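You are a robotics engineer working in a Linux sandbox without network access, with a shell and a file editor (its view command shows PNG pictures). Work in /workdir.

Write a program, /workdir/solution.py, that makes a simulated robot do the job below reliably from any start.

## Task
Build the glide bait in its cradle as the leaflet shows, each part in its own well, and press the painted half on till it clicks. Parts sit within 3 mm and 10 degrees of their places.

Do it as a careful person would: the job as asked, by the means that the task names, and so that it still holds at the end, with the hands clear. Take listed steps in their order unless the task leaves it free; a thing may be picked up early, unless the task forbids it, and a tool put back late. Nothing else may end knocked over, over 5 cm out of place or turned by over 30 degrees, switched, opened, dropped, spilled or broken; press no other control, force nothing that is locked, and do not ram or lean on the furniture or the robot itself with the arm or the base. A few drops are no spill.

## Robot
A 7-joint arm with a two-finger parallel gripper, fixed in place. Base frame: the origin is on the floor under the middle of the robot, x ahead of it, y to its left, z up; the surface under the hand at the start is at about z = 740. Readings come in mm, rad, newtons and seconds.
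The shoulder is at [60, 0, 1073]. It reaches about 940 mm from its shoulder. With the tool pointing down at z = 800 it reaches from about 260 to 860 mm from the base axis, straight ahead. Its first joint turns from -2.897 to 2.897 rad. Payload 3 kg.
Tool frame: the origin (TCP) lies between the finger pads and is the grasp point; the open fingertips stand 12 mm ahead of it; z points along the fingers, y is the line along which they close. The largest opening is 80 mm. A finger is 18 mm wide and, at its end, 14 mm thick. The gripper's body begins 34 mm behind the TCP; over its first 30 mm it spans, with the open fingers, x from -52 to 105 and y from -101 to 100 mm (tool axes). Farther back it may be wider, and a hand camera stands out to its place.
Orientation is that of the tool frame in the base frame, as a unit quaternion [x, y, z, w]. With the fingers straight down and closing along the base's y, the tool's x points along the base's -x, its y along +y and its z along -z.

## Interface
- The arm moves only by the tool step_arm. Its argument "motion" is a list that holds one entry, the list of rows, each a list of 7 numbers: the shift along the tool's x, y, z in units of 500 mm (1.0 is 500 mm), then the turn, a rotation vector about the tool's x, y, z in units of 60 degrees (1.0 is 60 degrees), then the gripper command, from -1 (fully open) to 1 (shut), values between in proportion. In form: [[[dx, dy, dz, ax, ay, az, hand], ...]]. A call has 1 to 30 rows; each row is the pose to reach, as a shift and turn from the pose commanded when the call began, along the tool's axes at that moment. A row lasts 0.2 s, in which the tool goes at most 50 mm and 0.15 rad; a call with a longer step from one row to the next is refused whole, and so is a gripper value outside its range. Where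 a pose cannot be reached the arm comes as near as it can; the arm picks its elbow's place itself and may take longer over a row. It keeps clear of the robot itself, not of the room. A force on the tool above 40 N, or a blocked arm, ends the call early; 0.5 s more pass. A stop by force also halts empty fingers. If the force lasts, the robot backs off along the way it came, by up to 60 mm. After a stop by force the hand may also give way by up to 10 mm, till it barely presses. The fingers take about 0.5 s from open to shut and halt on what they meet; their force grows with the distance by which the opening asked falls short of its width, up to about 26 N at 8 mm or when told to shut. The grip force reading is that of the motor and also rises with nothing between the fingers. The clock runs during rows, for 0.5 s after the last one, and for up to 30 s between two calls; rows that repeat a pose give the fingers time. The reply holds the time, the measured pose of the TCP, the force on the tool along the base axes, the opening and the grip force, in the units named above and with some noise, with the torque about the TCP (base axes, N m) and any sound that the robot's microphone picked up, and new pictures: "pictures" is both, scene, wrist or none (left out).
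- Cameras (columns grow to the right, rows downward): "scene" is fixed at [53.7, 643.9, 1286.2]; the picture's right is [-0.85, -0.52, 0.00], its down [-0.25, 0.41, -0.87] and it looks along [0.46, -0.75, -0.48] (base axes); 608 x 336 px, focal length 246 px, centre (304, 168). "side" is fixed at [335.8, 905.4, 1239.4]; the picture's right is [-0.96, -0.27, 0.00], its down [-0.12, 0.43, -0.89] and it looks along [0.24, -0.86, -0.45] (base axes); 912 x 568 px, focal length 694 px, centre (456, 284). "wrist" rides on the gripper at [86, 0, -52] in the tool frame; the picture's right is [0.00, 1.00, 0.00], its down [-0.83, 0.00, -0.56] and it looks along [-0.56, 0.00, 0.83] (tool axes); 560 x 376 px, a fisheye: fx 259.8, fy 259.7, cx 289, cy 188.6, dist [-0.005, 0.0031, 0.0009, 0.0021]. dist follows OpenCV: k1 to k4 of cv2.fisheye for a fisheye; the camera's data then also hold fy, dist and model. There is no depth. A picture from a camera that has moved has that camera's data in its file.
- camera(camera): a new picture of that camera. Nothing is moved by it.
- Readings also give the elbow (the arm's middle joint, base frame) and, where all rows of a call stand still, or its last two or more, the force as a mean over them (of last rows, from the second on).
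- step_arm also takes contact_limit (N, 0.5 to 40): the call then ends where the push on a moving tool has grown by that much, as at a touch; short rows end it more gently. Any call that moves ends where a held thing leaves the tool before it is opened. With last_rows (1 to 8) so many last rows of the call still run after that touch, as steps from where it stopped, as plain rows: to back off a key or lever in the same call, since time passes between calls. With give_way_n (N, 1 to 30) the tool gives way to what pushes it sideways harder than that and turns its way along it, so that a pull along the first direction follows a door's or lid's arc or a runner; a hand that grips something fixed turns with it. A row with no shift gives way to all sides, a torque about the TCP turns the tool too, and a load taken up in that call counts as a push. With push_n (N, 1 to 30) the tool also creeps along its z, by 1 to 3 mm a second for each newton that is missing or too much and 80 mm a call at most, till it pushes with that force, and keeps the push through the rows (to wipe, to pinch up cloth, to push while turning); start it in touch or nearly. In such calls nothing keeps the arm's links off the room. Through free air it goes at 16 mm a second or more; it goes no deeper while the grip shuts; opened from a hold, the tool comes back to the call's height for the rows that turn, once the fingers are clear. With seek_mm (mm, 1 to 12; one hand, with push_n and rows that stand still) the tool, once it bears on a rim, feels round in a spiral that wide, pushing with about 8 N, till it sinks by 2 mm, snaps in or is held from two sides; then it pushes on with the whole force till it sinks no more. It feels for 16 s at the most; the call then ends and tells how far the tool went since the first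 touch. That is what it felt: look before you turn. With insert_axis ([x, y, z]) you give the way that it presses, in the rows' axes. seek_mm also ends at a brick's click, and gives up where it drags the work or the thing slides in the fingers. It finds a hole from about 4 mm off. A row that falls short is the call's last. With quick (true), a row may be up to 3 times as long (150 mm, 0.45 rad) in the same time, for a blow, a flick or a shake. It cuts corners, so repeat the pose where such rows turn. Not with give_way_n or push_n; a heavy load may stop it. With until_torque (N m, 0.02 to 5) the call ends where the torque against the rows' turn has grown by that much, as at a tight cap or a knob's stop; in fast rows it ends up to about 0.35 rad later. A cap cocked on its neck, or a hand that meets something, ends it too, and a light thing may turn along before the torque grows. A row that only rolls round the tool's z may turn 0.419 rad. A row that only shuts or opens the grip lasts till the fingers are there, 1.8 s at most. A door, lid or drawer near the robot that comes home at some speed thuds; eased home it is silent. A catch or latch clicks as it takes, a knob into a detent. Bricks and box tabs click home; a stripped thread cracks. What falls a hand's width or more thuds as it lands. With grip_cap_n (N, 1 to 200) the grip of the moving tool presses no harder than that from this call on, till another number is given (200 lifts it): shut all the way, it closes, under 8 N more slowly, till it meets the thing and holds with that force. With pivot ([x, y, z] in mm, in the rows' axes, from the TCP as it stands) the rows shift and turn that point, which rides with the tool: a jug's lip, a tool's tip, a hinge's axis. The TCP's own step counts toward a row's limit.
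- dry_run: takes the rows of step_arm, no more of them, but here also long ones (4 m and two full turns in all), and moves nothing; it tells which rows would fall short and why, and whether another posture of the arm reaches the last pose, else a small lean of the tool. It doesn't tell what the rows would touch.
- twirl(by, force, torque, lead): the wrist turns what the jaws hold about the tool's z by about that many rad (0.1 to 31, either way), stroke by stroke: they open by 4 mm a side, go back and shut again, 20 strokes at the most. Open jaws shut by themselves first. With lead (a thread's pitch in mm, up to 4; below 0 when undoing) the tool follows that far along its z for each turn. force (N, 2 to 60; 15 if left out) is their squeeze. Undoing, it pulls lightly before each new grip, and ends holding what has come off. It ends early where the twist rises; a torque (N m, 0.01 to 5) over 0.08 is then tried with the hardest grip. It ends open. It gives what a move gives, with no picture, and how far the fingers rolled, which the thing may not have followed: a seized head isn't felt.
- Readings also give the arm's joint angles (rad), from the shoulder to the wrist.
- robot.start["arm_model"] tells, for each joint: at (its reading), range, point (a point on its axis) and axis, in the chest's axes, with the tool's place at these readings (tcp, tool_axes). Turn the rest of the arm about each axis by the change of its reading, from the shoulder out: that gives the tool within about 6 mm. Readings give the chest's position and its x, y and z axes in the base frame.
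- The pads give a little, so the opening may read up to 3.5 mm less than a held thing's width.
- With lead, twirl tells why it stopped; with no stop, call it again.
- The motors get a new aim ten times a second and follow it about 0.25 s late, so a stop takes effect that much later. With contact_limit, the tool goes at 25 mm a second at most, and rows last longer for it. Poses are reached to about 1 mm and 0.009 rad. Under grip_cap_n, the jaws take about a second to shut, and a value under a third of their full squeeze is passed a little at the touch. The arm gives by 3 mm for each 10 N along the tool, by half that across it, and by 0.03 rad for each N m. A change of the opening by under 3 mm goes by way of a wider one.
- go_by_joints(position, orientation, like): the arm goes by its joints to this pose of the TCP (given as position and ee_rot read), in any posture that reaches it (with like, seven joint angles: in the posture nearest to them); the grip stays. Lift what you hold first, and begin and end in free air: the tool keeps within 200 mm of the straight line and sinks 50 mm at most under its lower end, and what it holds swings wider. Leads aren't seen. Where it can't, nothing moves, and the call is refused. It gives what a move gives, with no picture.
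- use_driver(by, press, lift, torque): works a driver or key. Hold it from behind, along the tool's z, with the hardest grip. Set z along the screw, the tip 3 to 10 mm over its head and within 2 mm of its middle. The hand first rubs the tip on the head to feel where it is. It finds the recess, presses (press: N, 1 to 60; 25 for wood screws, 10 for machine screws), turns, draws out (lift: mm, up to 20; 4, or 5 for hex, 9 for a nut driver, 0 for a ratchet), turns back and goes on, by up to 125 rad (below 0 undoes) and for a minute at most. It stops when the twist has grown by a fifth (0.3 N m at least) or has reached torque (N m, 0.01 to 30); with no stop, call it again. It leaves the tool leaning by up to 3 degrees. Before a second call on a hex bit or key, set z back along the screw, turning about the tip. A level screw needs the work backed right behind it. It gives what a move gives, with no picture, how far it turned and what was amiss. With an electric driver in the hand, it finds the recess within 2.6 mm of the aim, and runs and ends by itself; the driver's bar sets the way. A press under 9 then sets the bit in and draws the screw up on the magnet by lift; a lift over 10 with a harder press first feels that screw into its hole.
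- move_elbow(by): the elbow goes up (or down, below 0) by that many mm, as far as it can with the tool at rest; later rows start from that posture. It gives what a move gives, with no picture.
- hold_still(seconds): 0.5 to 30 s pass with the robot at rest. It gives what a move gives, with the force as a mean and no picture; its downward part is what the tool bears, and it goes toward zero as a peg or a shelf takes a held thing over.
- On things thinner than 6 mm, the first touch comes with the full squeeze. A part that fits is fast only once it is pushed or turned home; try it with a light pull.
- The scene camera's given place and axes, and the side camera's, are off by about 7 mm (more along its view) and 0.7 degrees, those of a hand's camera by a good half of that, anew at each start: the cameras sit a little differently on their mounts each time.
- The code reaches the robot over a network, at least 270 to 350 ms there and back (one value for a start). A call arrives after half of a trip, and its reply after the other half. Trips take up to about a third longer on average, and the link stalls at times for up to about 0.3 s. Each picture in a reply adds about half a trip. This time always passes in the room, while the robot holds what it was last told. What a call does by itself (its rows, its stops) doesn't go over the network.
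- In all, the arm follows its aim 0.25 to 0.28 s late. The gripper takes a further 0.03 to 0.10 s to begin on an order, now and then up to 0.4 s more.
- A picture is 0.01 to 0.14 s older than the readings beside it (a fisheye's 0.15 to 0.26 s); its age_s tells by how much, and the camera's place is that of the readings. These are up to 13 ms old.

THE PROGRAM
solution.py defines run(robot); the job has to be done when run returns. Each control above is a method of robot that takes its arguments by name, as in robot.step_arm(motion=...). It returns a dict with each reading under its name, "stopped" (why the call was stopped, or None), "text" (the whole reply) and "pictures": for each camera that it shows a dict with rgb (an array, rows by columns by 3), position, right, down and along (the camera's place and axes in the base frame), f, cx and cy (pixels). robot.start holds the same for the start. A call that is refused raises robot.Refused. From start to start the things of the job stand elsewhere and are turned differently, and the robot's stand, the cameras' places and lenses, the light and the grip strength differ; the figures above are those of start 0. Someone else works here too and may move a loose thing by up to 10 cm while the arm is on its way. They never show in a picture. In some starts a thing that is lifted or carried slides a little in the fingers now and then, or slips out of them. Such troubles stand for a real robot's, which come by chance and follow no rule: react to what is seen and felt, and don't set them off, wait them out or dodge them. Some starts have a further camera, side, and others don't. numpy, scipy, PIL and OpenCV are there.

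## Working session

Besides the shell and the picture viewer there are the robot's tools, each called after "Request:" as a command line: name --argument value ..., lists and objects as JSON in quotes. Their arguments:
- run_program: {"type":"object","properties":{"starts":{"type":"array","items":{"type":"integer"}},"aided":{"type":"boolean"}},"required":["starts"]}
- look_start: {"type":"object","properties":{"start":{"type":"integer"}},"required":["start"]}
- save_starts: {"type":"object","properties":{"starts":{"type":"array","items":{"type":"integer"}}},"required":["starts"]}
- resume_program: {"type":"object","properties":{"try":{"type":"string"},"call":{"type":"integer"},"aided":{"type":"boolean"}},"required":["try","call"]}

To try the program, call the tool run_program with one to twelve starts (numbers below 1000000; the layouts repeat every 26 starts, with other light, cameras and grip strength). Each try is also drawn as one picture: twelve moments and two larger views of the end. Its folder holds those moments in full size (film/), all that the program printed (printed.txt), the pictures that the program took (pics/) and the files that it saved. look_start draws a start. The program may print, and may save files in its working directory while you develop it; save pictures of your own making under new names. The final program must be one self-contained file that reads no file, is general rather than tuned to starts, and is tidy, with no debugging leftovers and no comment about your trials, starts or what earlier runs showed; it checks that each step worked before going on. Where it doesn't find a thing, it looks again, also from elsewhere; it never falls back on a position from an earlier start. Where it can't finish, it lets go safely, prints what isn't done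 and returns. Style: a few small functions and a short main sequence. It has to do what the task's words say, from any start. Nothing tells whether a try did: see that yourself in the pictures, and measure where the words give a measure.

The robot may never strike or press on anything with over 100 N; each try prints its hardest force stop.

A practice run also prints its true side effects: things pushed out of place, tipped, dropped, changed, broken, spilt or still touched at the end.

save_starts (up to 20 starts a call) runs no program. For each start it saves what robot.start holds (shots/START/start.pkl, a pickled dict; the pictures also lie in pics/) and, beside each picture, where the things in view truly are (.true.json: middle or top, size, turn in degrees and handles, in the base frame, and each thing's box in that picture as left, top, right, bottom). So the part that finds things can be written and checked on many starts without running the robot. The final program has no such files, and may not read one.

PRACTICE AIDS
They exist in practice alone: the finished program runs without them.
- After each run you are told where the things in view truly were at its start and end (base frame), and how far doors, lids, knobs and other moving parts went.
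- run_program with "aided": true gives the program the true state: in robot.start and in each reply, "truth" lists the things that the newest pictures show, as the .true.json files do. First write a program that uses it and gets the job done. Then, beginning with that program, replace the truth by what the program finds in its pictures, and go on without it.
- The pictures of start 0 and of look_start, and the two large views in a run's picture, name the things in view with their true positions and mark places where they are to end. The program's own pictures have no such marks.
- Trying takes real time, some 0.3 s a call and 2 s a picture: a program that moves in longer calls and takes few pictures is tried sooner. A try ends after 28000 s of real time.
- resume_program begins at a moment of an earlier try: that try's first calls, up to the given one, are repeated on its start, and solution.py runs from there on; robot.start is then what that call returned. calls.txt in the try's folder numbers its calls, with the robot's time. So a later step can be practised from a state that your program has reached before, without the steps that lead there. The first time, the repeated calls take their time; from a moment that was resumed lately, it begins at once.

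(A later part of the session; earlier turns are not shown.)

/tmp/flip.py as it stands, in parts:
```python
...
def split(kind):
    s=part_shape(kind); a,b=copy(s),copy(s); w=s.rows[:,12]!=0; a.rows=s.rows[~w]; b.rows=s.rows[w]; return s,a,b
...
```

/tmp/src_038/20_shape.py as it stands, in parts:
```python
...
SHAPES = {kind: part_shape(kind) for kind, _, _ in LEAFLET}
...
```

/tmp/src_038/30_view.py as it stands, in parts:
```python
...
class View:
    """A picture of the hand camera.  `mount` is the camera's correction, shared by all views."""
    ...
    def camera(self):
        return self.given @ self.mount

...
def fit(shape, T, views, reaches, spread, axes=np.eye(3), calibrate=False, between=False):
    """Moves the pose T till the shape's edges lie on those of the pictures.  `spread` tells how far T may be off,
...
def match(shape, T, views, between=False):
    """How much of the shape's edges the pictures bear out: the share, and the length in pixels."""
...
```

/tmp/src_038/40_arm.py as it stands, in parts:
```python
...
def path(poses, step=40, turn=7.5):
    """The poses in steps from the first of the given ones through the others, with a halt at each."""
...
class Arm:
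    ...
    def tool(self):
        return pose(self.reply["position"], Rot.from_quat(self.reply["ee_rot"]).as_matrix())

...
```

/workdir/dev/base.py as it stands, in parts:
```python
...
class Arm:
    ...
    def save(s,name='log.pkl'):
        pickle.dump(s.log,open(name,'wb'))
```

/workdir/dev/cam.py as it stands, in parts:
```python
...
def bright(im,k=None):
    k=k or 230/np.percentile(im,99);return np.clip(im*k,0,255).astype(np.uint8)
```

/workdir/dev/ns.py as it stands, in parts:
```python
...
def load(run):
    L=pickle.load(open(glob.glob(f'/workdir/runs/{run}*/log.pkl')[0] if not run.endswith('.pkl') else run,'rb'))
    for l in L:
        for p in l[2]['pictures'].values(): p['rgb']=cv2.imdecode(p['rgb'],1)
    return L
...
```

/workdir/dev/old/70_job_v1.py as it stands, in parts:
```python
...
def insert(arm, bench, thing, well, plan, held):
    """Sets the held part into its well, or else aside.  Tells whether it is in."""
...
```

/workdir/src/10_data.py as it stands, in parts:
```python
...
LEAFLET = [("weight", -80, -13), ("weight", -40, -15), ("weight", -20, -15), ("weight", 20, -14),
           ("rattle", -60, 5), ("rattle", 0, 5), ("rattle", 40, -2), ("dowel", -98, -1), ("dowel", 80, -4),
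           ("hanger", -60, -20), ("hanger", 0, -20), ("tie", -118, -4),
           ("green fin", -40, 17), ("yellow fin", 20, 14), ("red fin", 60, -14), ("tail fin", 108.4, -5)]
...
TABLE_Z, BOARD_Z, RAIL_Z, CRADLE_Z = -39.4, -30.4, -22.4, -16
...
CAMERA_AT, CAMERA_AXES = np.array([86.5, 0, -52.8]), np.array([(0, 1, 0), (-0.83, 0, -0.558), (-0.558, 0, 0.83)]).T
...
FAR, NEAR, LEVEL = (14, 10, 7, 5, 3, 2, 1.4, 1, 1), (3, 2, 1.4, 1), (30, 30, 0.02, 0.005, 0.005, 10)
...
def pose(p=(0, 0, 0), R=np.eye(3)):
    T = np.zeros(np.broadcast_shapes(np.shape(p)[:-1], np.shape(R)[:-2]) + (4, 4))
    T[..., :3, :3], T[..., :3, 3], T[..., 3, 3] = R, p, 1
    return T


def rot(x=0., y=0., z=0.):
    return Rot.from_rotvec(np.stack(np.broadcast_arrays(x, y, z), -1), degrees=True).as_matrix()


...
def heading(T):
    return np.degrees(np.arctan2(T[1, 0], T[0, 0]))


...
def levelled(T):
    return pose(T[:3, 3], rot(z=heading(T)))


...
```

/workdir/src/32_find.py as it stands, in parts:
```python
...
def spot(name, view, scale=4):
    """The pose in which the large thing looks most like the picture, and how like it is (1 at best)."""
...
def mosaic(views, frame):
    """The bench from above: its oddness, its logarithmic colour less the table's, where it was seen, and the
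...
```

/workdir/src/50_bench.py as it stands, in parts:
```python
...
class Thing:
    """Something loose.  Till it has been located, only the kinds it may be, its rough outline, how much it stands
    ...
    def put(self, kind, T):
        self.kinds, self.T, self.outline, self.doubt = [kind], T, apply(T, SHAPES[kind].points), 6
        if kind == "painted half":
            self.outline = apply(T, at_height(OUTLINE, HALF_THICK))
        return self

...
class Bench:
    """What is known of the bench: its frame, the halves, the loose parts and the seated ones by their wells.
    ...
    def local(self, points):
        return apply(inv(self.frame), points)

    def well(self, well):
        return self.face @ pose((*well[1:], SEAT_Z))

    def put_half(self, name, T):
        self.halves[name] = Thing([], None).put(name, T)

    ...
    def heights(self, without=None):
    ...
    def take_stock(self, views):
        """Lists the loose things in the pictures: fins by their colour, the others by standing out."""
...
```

```bash
cd /workdir; cat dev/ns.py; sed -n 1,60p src/30_view.py; cat runs/038_start157/pics/563_wrist.json; python3 - <<'E'
import json,glob,numpy as np
from PIL import Image, ImageDraw
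def near(run,p,lo,n,out):
    fs=sorted(glob.glob(f'runs/{run}/pics/*wrist.json'),key=lambda p:int(p.split('/')[-1].split('_')[0]))
    sel=[]
    for f in fs:
        k=int(f.split('/')[-1].split('_')[0])
        if k<lo: continue
        j=json.load(open(f)); d=np.array(p)-j['position']
        if np.linalg.norm(d)<200 and d@j['along']/np.linalg.norm(d)>0.75: sel.append((k,f))
    print([k for k,_ in sel])
    W=Image.new('RGB',(5*392,4*263))
    for i,(k,f) in enumerate(sel[:n]):
        im=Image.open(f[:-4]+'png').resize((392,263)); ImageDraw.Draw(im).text((4,4),str(k),fill='white'); W.paste(im,((i%5)*392,(i//5)*263))
    W.save(out)
near('038_start157',[500,295,763],300,20,'/tmp/a.png')
near('038_start164',[735,590,750],300,20,'/tmp/b.png')
E
```

```text
"""loads the src pieces into one namespace for offline work"""
import glob,sys,pickle,os
sys.path.insert(0,'/workdir/dev')
for _f in sorted(glob.glob('/workdir/src/*.py')): exec(compile(open(_f).read(),_f,'exec'))
from sheet import sheet
np.set_printoptions(suppress=True,linewidth=170,precision=2)
def bright(im,k=None):
    k=k or 230/np.percentile(im,99);return np.clip(im*k,0,255).astype(np.uint8)
def new_mount(): return pose([0,42.0,-92.3])@np.eye(4)
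def overlay(view,items,centre,half=None,n=240,**sight):
    c=view.project(np.array(centre,float)); half=half or 45
    k=n/(2*half); M=np.array([[k,0,n/2-k*c[0]],[0,k,n/2-k*c[1]]])
    im=bright(cv2.warpAffine(view.rgb,M,(n,n),flags=cv2.INTER_CUBIC))
    for shape,T,col in items:
        uv=seen_edges(shape,T,view,**sight)[1]
        for q in uv*k+M[:,2]: cv2.circle(im,tuple((q*8).astype(int).tolist()),6,col,-1,cv2.LINE_AA,3)
    return im
def old_views(f,mount):
    V=[]
    for l in pickle.load(open(f,'rb')):
        pic=l['rep']['pictures']['wrist'];v=View(pic,pose(l['p'],l['R']),80,mount);v.tag=l['tag']
        v.given=pose(pic['position'],v.given[:3,:3]);V.append(v)
    return V
def load(run):
    L=pickle.load(open(glob.glob(f'/workdir/runs/{run}*/log.pkl')[0] if not run.endswith('.pkl') else run,'rb'))
    for l in L:
        for p in l[2]['pictures'].values(): p['rgb']=cv2.imdecode(p['rgb'],1)
    return L
def views_of(L,mount=None):
    mount=pose(CAMERA_AT@CAMERA_AXES) if mount is None else mount;V=[]
    for k,(name,kw,r,tag) in enumerate(L):
        if r['pictures']:
            v=View(r['pictures']['wrist'],pose(r['position'],Rot.from_quat(r['ee_rot']).as_matrix()),r['opening'],mount);v.tag=tag;v.k=k;V.append(v)
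    return V
from truth import truth
def true_bench(s):
    t=[t for t in truth(s) if t['name'].startswith('lower')][0]
    return pose([*t['centre'][:2],773],rot(z=t['yaw']))@pose([0,-103,6.4])
def calibrated(run,s):
    f=f'/workdir/dev/cache/{run}_mount.pkl';V=views_of(load(run))
    if os.path.exists(f): V[0].mount[:],T=pickle.load(open(f,'rb'));return V,T
    L=[v for v in V if v.tag=='cal'];face=face_shape(LEAFLET)
    T=fit(face,true_bench(s)@pose([0,103,-6.4]),L,(10,7,5,3,2,1.4,1,1),calibrate=True)
    print(s,T[:3,3],rotvec(T),V[0].mount[:3,3]-CAMERA_AT@CAMERA_AXES,rotvec(V[0].mount),np.round(match(face,T,L),2))
    for v in L: del v.tensor
    pickle.dump((V[0].mount,T),open(f,'wb'));return V,T
def note(*a,**k): pass
def tag(*a): pass
def notes(run): return pickle.load(open(glob.glob(f'/workdir/runs/{run}*/notes.pkl')[0],'rb'))
def bench_of(st):
    def f(x):
        t=Thing(x[0],x[1],x[2]);t.T=x[3];return t
    b=Bench(st['frame']);b.face=st.get('face',b.frame);b.ground=st['ground'];b.grey=st['grey'];b.halves={k:f(x) for k,x in st['halves'].items()};b.loose=[f(x) for x in st['loose']];b.seated={k:f(x) for k,x in st['seated'].items()}
    return b
# ------------------------------------------------------------------------------------------------- pictures
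class View:
    """A picture of the hand camera.  `mount` is the camera's correction, shared by all views."""

    def __init__(self, picture, tool, opening, mount):
        self.picture, self.rgb, self.tool, self.opening, self.mount = picture, picture["rgb"], tool, opening, mount
        self.focal = np.array([picture["f"], picture["fy"]])
        self.centre, self.dist = np.array([picture["cx"], picture["cy"]]), np.array(picture["dist"])
        axes = np.array([picture["right"], picture["down"], picture["along"]]).T
        self.given, self.blind = pose(tool[:3, 3], Rot.from_matrix(axes).as_matrix()), None

    @property
    def camera(self):
        return self.given @ self.mount

    @property
    def eye(self):
        return self.camera[:3, 3]

    def project(self, points):
        q = apply(inv(self.camera), points)
        r = np.hypot(q[..., 0], q[..., 1]) + 1e-9
        off_axis = np.arctan2(r, q[..., 2])
        bent = off_axis * np.polyval(np.r_[self.dist[::-1], 1], off_axis ** 2)
        return q[..., :2] * (bent / r)[..., None] * self.focal + self.centre

    def sees(self, points, between=False):
        """Which points lie in the picture, ahead of the fingers or, if asked for, between and beside them."""
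        uv = self.project(points)
        ok = (uv[..., 1] > 4) & (norm(uv - self.centre, axis=-1) < 262)
        local, eye = apply(inv(self.tool), points), apply(inv(self.tool), self.eye)
        x, z = (FINGER_HALF + 1, TIP + 1) if not between else (24, -30)
        ok &= (local[..., 0] - eye[0]) * (z - eye[2]) > (local[..., 2] - eye[2]) * (x - eye[0])
        if between:
            for side in (1, -1):
                y0, y1 = sorted([side * (self.opening / 2 + 0.2), side * (self.opening / 2 + FINGER_THICK + 3)])
                ok &= ~behind_box(local, eye, (-FINGER_HALF - 0.5, y0, -40), (FINGER_HALF + 0.5, y1, TIP + 0.5))
        return ok if self.blind is None or not len(uv) else ok & (lookup(self.blind, uv[None])[0] == 0)

    def past(self, solids):
        """The same view, blind where the convex bodies show."""
        view, blind = copy(self), np.zeros(self.rgb.shape[:2], np.uint8)
        for solid in solids:
            cv2.fillConvexPoly(blind, cv2.convexHull(np.int32(self.project(solid))), 255)
        view.blind = grown(blind, 2)
        return view

    def sample(self, image, points):
        """The values of an image (of any scale) where the points, a 2-D array of them, show."""
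        scale = image.shape[0] / self.rgb.shape[0]
        return lookup(image, (self.project(points) + 0.5) * scale - 0.5)

    @cached_property
    def plain(self):
        """The same view without fine patterns, such as painted scales."""
        return View({**self.picture, "rgb": cv2.medianBlur(self.rgb, 9)}, self.tool, self.opening, self.mount)

    @cached_property
    def tensor(self):
        """Products of the relative colour gradients, at twice the picture's scale."""
{"position": [560.2, 21.2, 866.3], "right": [-0.7008, -0.7134, 0.0001], "down": [-0.5897, 0.5794, 0.5627], "along": [-0.4014, 0.3942, -0.8267], "f": 259.8, "cx": 289.0, "cy": 188.6, "fy": 259.7, "dist": [-0.005, 0.0031, 0.0009, 0.0021], "model": "fisheye", "age_s": 0.244}[301, 349, 350, 362, 364, 453, 456, 457, 458, 459, 460, 461, 464, 466, 467, 468, 470, 473, 539, 541, 542, 543, 545, 546, 547, 548, 549, 550, 551, 552, 553]
[303, 304, 306, 312, 313, 337, 339, 342, 343, 344, 345, 348, 349, 350, 351, 354, 355, 357, 358, 361, 362, 386, 387, 390, 392, 438, 439, 442, 443, 516, 517, 521, 522, 594, 595, 599, 600, 672, 673, 676, 677, 750, 751, 754, 755, 826, 827, 830, 831, 901, 902, 905, 906]
```

View /tmp/a.png

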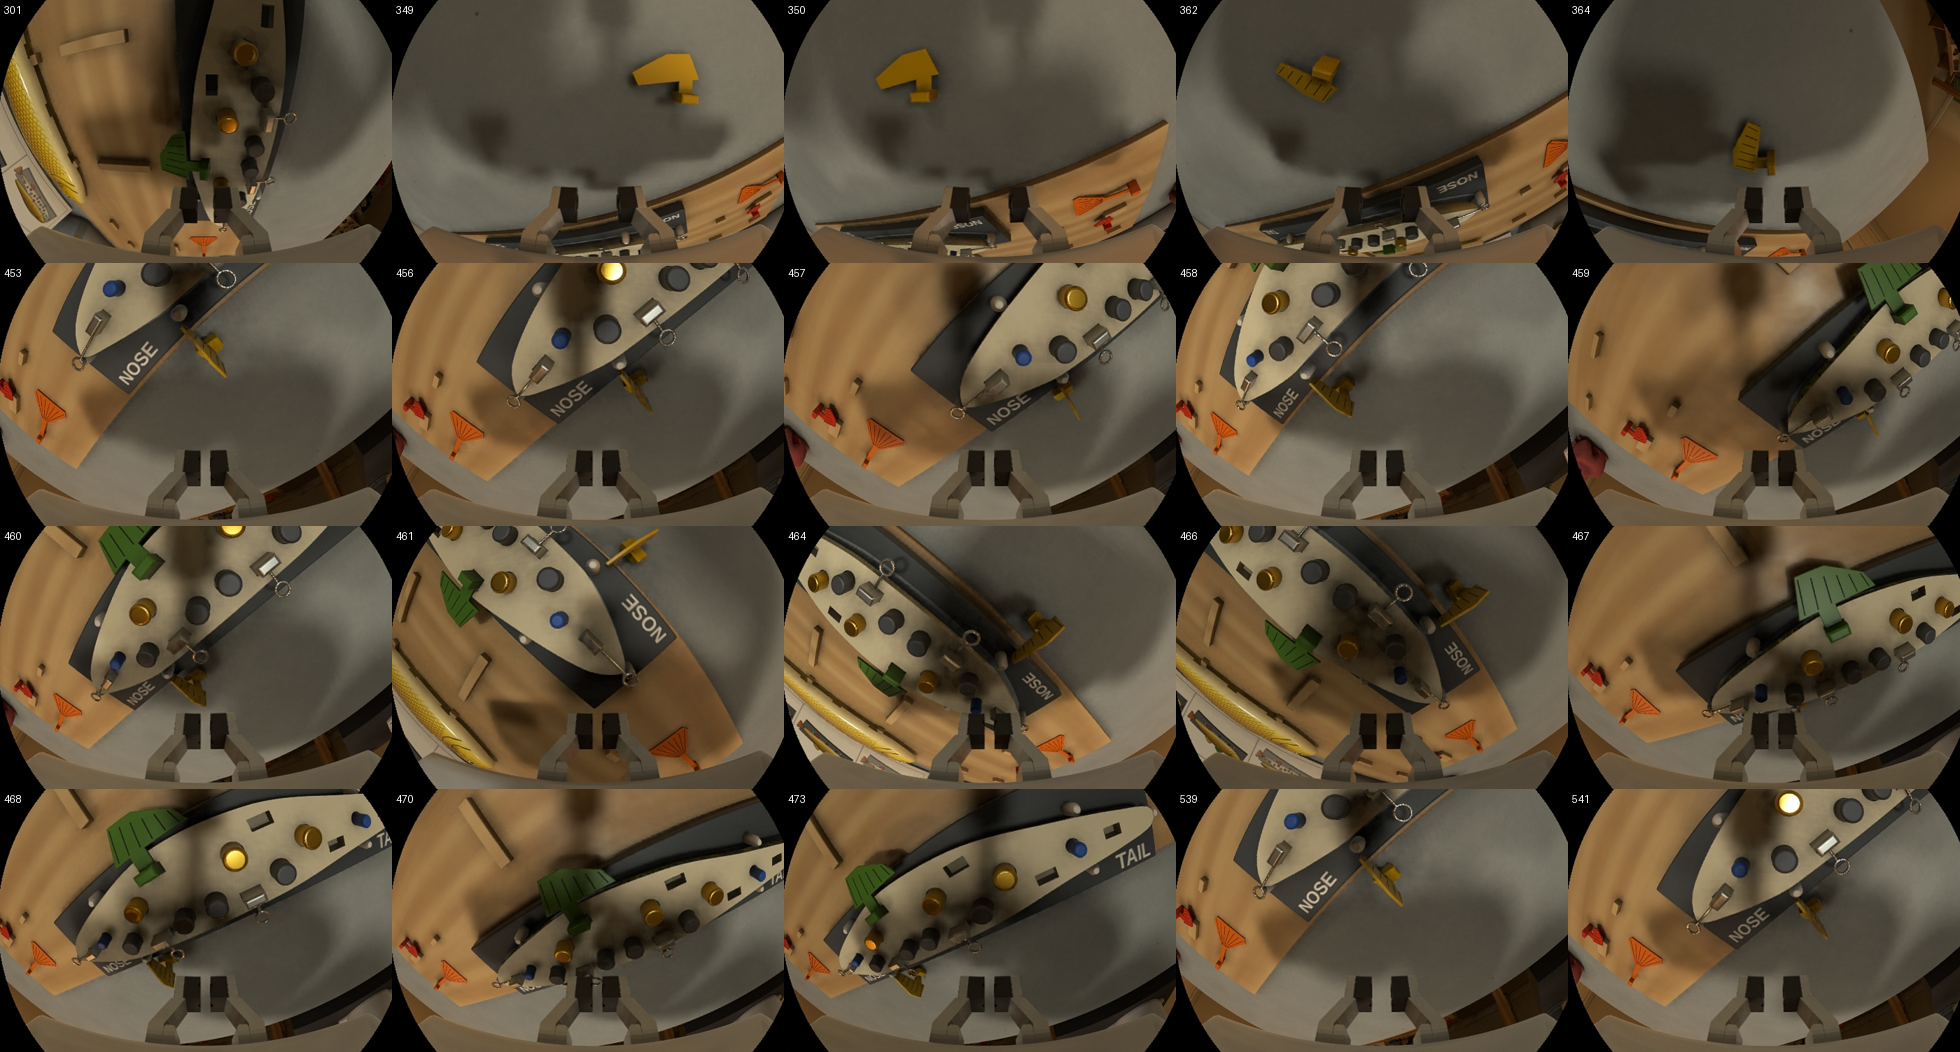

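View /tmp/b.png

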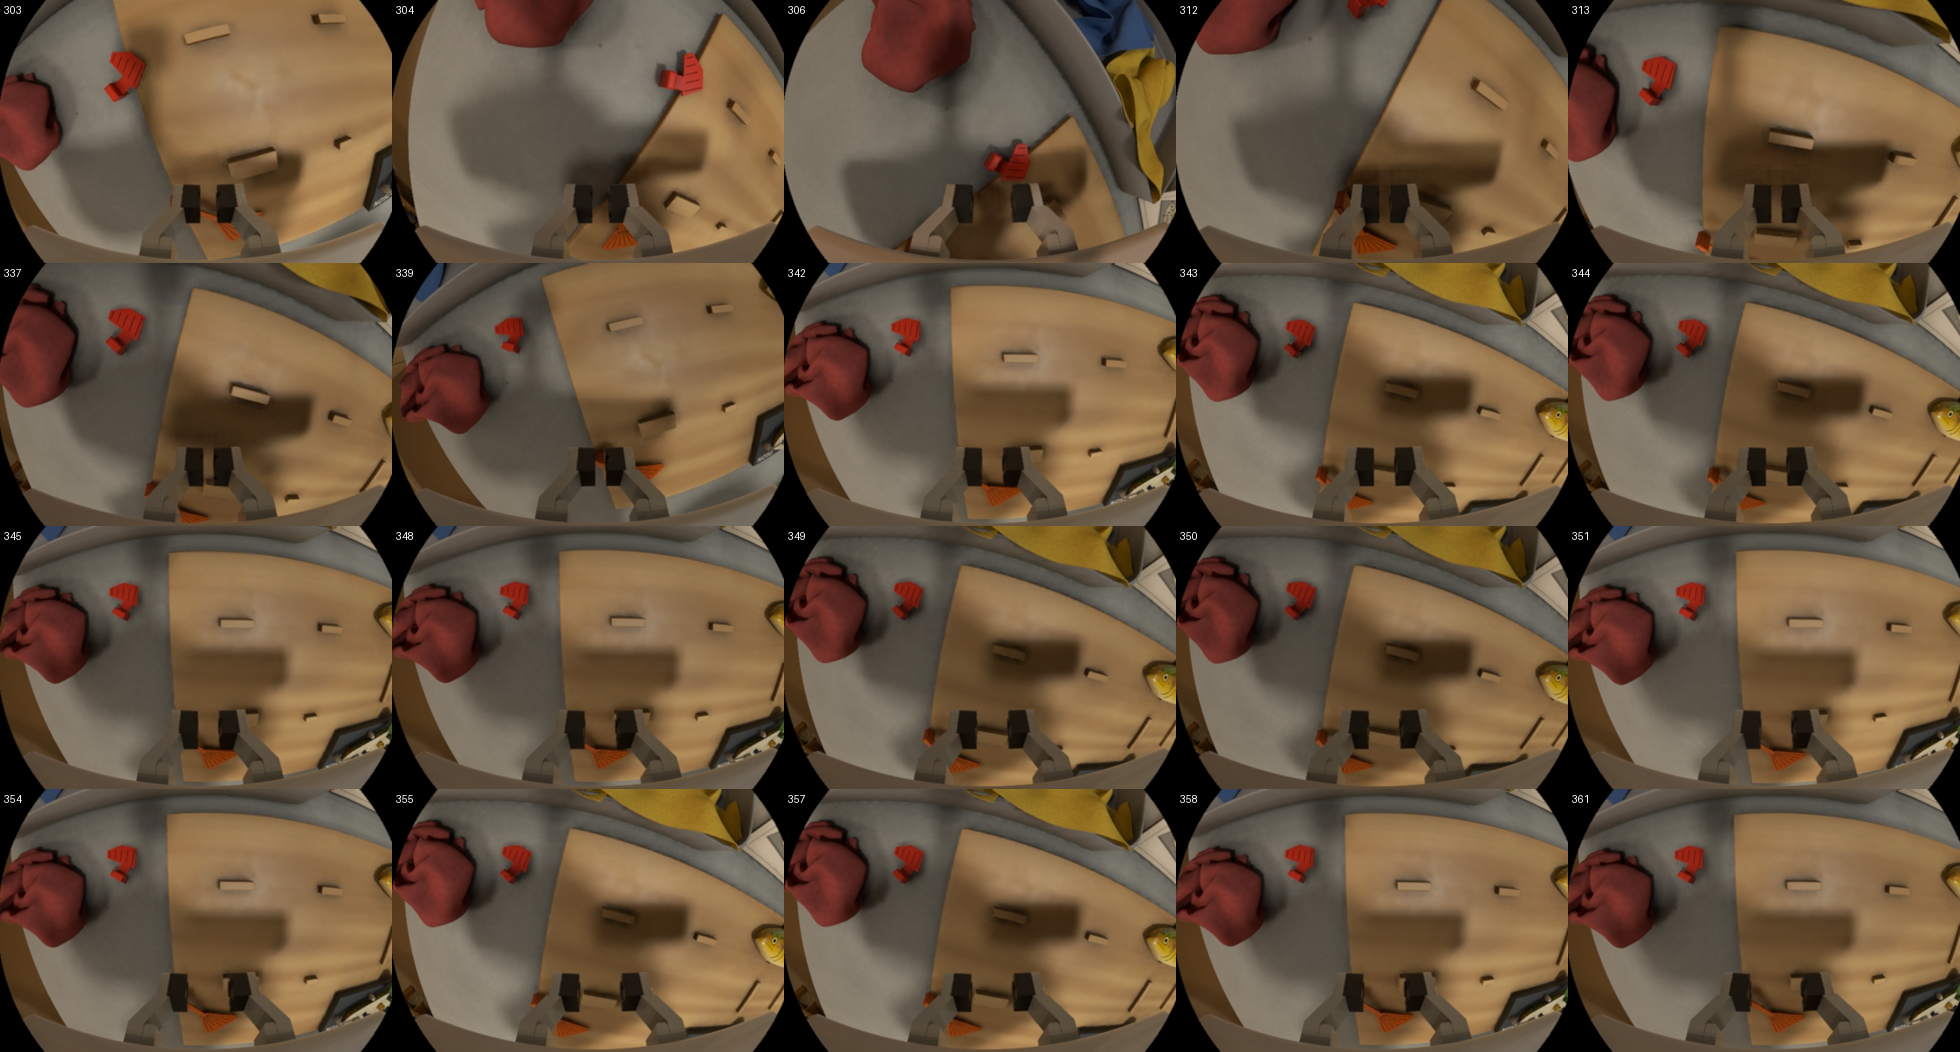

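```bash
cd /workdir; for s in 158 167 166; do tail -1 runs/038_start$s/calls.txt; done; ls runs/038_start157/pics | grep wrist.png | sort -n | cut -d_ -f1 | tr '\n' ' ' | cut -c1-120; ls runs/038_start157/pics | grep wrist.png | sort -n | cut -d_ -f1 | awk '$1>360' | tr '\n' ' '; grep -n "^LEAFLET" -A6 src/10_data.py; grep -n "^HUES\|^TINTS\|^TIME_LIMIT" -A1 src/10_data.py
cat > /tmp/t157.py <<'E'
import sys,json,time
sys.path.insert(0,'dev')
from ns import *
mount=pose(CAMERA_AT@CAMERA_AXES)
V={}
for f in glob.glob('runs/038_start157/pics/*wrist.json'):
    k=int(f.split('/')[-1].split('_')[0]); j=json.load(open(f)); j['rgb']=cv2.imread(f[:-4]+'png')[...,::-1].copy()
    R=Rot.from_matrix(np.array([j['right'],j['down'],j['along']]).T@CAMERA_AXES.T).as_matrix()
    V[k]=View(j,pose(np.array(j['position'])-R@CAMERA_AT,R),20,mount)
ks=sorted(V)
F=pose((559,199,779.4),rot(z=-90))
cal=[V[k] for k in ks if k>0][:8]
best=None
for dz in (-4,0,4):
    mount[:]=pose(CAMERA_AT@CAMERA_AXES)
    T=fit(SHAPES['lower half'],F@pose(R=rot(z=dz))@pose([0,103,-6.4]),cal,FAR,(30,30,10,2,2,10),calibrate=True)
    m=match(SHAPES['lower half'],T,cal)[0]; print(m,T[:3,3],heading(T))
    if m>0.8: break
F=levelled(T@pose([0,-103,6.4])); print(F[:3,3])
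pickle.dump((mount,F),open('/tmp/m157.pkl','wb'))
b=Bench(F)
for k in ks:
    if 364<k<480:
        v=V[k]; a=v.camera[:3,2]; print(k,b.local(v.tool[:3,3]).round().astype(int).tolist(),end=' ')
E
timeout 100 python3 /tmp/t157.py
```

```text
393 1128.2 s step_arm
491 1450.3 s step_arm
395 1166.4 s step_arm
000 001 003 005 006 008 009 011 012 014 017 018 020 021 024 030 035 036 038 039 041 043 045 046 048 049 053 054 055 056 
361 362 364 368 371 372 373 375 376 377 378 379 380 381 382 383 384 385 386 387 388 389 390 391 392 394 396 397 398 400 401 402 403 404 405 406 407 408 409 410 411 412 413 414 415 416 417 418 419 421 423 424 425 427 428 429 430 431 432 433 434 435 436 437 438 439 440 441 442 443 444 445 446 447 450 451 452 453 454 456 457 458 459 460 461 462 464 465 466 467 468 469 470 471 473 474 475 476 477 478 479 480 484 485 486 487 489 490 491 492 493 494 495 496 497 498 499 500 501 502 503 504 505 506 508 509 512 513 514 515 516 517 518 519 520 521 522 523 524 525 526 527 528 529 530 531 532 534 536 537 538 539 540 541 542 543 545 546 547 548 549 550 551 552 553 554 555 556 557 559 560 561 562 563 21:LEAFLET = [("weight", -80, -13), ("weight", -40, -15), ("weight", -20, -15), ("weight", 20, -14),
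22-           ("rattle", -60, 5), ("rattle", 0, 5), ("rattle", 40, -2), ("dowel", -98, -1), ("dowel", 80, -4),
23-           ("hanger", -60, -20), ("hanger", 0, -20), ("tie", -118, -4),
24-           ("green fin", -40, 17), ("yellow fin", 20, 14), ("red fin", 60, -14), ("tail fin", 108.4, -5)]
25-OUTLINE = np.array([
26-    (-144.8, -4), (-143.8, -6.2), (-141, -8.7), (-132, -13.5), (-115, -20.8), (-96, -26.6), (-87, -28.2),
27-    (-56, -29.8), (-29, -30.1), (-2, -29.5), (25, -28.2), (39, -26.5), (72, -21.6), (100, -18.4), (130, -14),
48:TINTS = {"weight": (0.05, -0.1), "hanger": (0.1, -0.17), "tie": (0.1, -0.17), "dowel": (-0.15, 0.25),
49-         "rattle": (0.35, -0.95)}
50:HUES = {"red fin": (-32, 10), "tail fin": (-65, -32), "yellow fin": (-93, -65), "green fin": (-150, -93)}
51-# The directions in a part that point up when it rests on level ground, if it does not stand upright.
--
85:TIME_LIMIT = 3200      # seconds, after which the job is given up
86-
0.2749533465111792 [658.87 196.36 762.45] -89.11201188482174
0.26915990782852045 [660.01 210.62 765.37] -87.58589923797315
0.2995652838366066 [659.7  215.71 769.9 ] -87.4495475042846
[558.7  209.38 790.11]
368 [-7, -70, 39] 371 [-272, 136, 96] 372 [-321, 92, 96] 373 [-377, 32, 99] 375 [-384, -91, 94] 376 [-214, -94, 97] 377 [-209, 24, 100] 378 [-202, 146, 94] 379 [-164, 195, 96] 380 [69, 257, 97] 381 [65, 135, 95] 382 [61, 17, 95] 383 [56, -102, 99] 384 [237, -113, 98] 385 [246, 6, 94] 386 [246, 129, 99] 387 [249, 248, 97] 388 [430, 240, 94] 389 [425, 125, 98] 390 [420, 3, 97] 391 [419, -119, 97] 392 [122, 248, 93] 394 [-70, 228, 97] 396 [-74, 225, 95] 397 [57, 242, 78] 398 [-270, 136, 97] 400 [-322, 93, 97] 401 [-351, 7, 95] 402 [-359, -113, 97] 403 [-193, -121, 97] 404 [-184, -2, 98] 405 [-177, 120, 98] 406 [-158,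 204, 98] 407 [92, 230, 95] 408 [90, 107, 98] 409 [88, -11, 97] 410 [82, -129, 94] 411 [260, -138, 97] 412 [268, -16, 98] 413 [270, 103, 98] 414 [273, 224, 96] 415 [455, 214, 96] 416 [451, 102, 98] 417 [442, -27, 96] 418 [439, -146, 98] 419 [122, 248, 93] 421 [-70, 231, 96] 423 [-74, 228, 93] 424 [58, 239, 74] 425 [-272, 131, 96] 427 [-321, 89, 97] 428 [-382, 38, 96] 429 [-406, -66, 96] 430 [-227, -75, 97] 431 [-230, 45, 99] 432 [-224, 166, 96] 433 [-175, 200, 98] 434 [56, 267, 97] 435 [44, 154, 96] 436 [48, 33, 97] 437 [39, -85, 98] 438 [217, -88, 96] 439 [221, 31, 97] 440 [224, 151, 95] 441 [230, 267, 97] 442 [409, 254, 99] 443 [407, 146, 96] 444 [400, 24, 95] 445 [399, -99, 97] 446 [124, 245, 94] 447 [-72, 225, 94] 450 [-72, 226, 95] 451 [57, 240, 79] 452 [-194, -21, 23] 453 [-130, -92, 20] 454 [-189, 15, 19] 456 [-127, -55, 18] 457 [-143, -25, 19] 458 [-79, -93, 25] 459 [-142, 13, 22] 460 [-75, -58, 23] 461 [-146, 39, 6] 462 [-22, 56, 21] 464 [-91, -4, 21] 465 [-23, 98, 23] 466 [-92, 29, 25] 467 [-86, -8, 19] 468 [-40, -49, 20] 469 [44, -98, 20] 470 [-38, -12, 21] 471 [41, -61, 23] 473 [11, -51, 22] 474 [92, -101, 20] 475 [15, -15, 24] 476 [94, -65, 22] 477 [61, -54, 21] 478 [140, -104, 20] 479 [65, -17, 21] 
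```

```bash
cd /workdir; cat > /tmp/l157.py <<'E'
import sys,json,time
sys.path.insert(0,'dev')
from ns import *
mount=pose(CAMERA_AT@CAMERA_AXES)
V={}
for f in glob.glob('runs/038_start157/pics/*wrist.json'):
    k=int(f.split('/')[-1].split('_')[0]); j=json.load(open(f)); j['rgb']=cv2.imread(f[:-4]+'png')[...,::-1].copy()
    R=Rot.from_matrix(np.array([j['right'],j['down'],j['along']]).T@CAMERA_AXES.T).as_matrix()
    V[k]=View(j,pose(np.array(j['position'])-R@CAMERA_AT,R),20,mount)
ks=sorted(V)
E
cat > /tmp/t157.py <<'E'
exec(open('/tmp/l157.py').read())
print(V[0].tool)
T0,l=spot('lower half',V[1]);print(T0[:3,3],heading(T0),l)
cal=[V[k] for k in ks if k>1][:8]
for dz in (0,180):
    mount[:]=pose(CAMERA_AT@CAMERA_AXES)
    T=fit(SHAPES['lower half'],T0@pose(R=rot(z=dz)),cal,FAR,(30,30,10,2,2,10),calibrate=True)
    m=match(SHAPES['lower half'],T,cal)[0]; print(m,T[:3,3],heading(T))
    if m>0.75: break
C=[V[k] for k in (18,20,21)]
F=levelled(fit(SHAPES['cradle'],pose((559,199,779.4),rot(z=-90)),C,FAR,(30,30,10,2,2,10))); print(F[:3,3],heading(F),match(SHAPES['cradle'],F,C))
pickle.dump((mount,F),open('/tmp/m157.pkl','wb'))
E
timeout 100 python3 /tmp/t157.py; grep -n "^RESTS" -A10 src/10_data.py; grep -n "^CRADLE\|^BOARD" src/10_data.py
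```

```text
[[  -1.     -0.      0.01  411.4 ]
 [  -0.      1.      0.    259.  ]
 [  -0.01    0.     -1.   1019.69]
 [   0.      0.      0.      1.  ]]
[662. 254. 773.] -90.00000000000003 0.7095610499382019
0.9839577407860932 [658.   253.34 773.92] -90.31396192664106
[560.44 198.61 778.78] -89.89952713343713 (np.float64(0.9568495650697134), np.float64(3138.6822455891174))
52:RESTS = {"weight": [(1, 0, 0)], "rattle": [(1, 0, 0)], "dowel": [(1, 0, 0)],
53-         "hanger": [(0, 0.39, 0.92), (1, 0, 0), (0, -1, 0)], "tie": [(0.26, 0, 0.97), (0, 1, 0)],
54-         "green fin": [(-0.03, -0.28, 0.96), (0, -0.22, -0.98)], "yellow fin": [(-0.1, -0.3, 0.95), (0, -0.25, -0.97)],
55-         "red fin": [(-0.15, 0.29, 0.94), (-0.12, 0.23, -0.96)], "tail fin": [(-0.13, 0, 0.99)]}
56-
57-# Bench frame: the bait frame of a lower half that sits in the cradle.  Boxes are (x0, x1, y0, y1, top).
58-TABLE_Z, BOARD_Z, RAIL_Z, CRADLE_Z = -39.4, -30.4, -22.4, -16
59-# The heights at which the painted half may lie, and the credit that a fit gets for each.
60-LID_LEVELS = [(RAIL_Z, 0.15), (LID_Z, 0.15), (TABLE_Z, 0.05), (BOARD_Z, 0.05), (9 + SEAT_Z, 0.1)]
61-BOARD, CRADLE = (-368, 368, -47, 229, BOARD_Z), (-160, 160, -43.5, 36.5, CRADLE_Z)
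62-BLOCKS = [(-328, -294, 166, 174, -21), (-232, -204, 166, 174, -21), (-321, -286, 68, 84, -21),
61:BOARD, CRADLE = (-368, 368, -47, 229, BOARD_Z), (-160, 160, -43.5, 36.5, CRADLE_Z)
```

```bash
cd /workdir; cat > /tmp/u157.py <<'E'
exec(open('/tmp/l157.py').read())
mount[:],F=pickle.load(open('/tmp/m157.pkl','rb'))
b=Bench(F); b.put_half('lower half',F); b.put_half('painted half',F@pose((-20,168,-22.4)))
for w in LEAFLET[:13]: b.seated[w]=Thing([],None).put(w[0],b.well(w))
print(b.local(np.array([500,295,763.])))
ims=[]
for lo,hi in ((371,391),(398,418),(425,445)):
    S=[V[k] for k in ks if lo<=k<=hi]
    b.take_stock(S)
    print([(t.kinds,*b.local(t.middle)[:2].round().astype(int).tolist(),round(float(t.weight),2)) for t in b.loose if t.weight>0.17 or norm(b.local(t.middle)[:2]-(-96,-59))<45])
    odd,colour,free,grey=mosaic(S,F)
    tint = cv2.GaussianBlur(colour[..., ::2] - colour[..., 1:2], (0, 0), 1)
    hue = np.where(free & (norm(tint, axis=2) > 0.6), np.degrees(np.arctan2(tint[..., 1], tint[..., 0])), 180)
    im=bright(np.exp(colour+grey)); m=(hue>-93)&(hue<-65); im2=im.copy(); im2[m]=(255,0,255); im2[m&(b.heights(b.loose[2])>CRADLE_Z-1)]=(0,0,255)
    ims.append(np.hstack([im,im2])[::-1])
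cv2.imwrite('/tmp/a.png',cv2.resize(np.vstack(ims),None,fx=.8,fy=.8)[...,::-1])
E
timeout 100 python3 /tmp/u157.py
```

```text
[-96.49 -60.27 -15.78]
[(['red fin'], -286, 95, 1.0), (['tail fin'], -288, 21, 1.0), (['yellow fin'], -1, 206, 1.0), (['rattle'], -95, -66, 0.74), (['weight', 'hanger', 'tie'], -600, 50, 0.18), (['weight', 'hanger', 'tie'], -216, 277, 0.19)]
[(['red fin'], -286, 96, 1.0), (['tail fin'], -288, 22, 1.0), (['yellow fin'], 4, 206, 1.0), (['rattle'], -95, -66, 0.72)]
[(['red fin'], -286, 95, 1.0), (['tail fin'], -287, 21, 1.0), (['yellow fin'], 0, 204, 1.0), (['rattle'], -98, -66, 0.75), (['weight', 'hanger', 'tie', 'dowel'], 348, 234, 0.2), (['weight', 'hanger', 'tie'], -231, 279, 0.18)]
```

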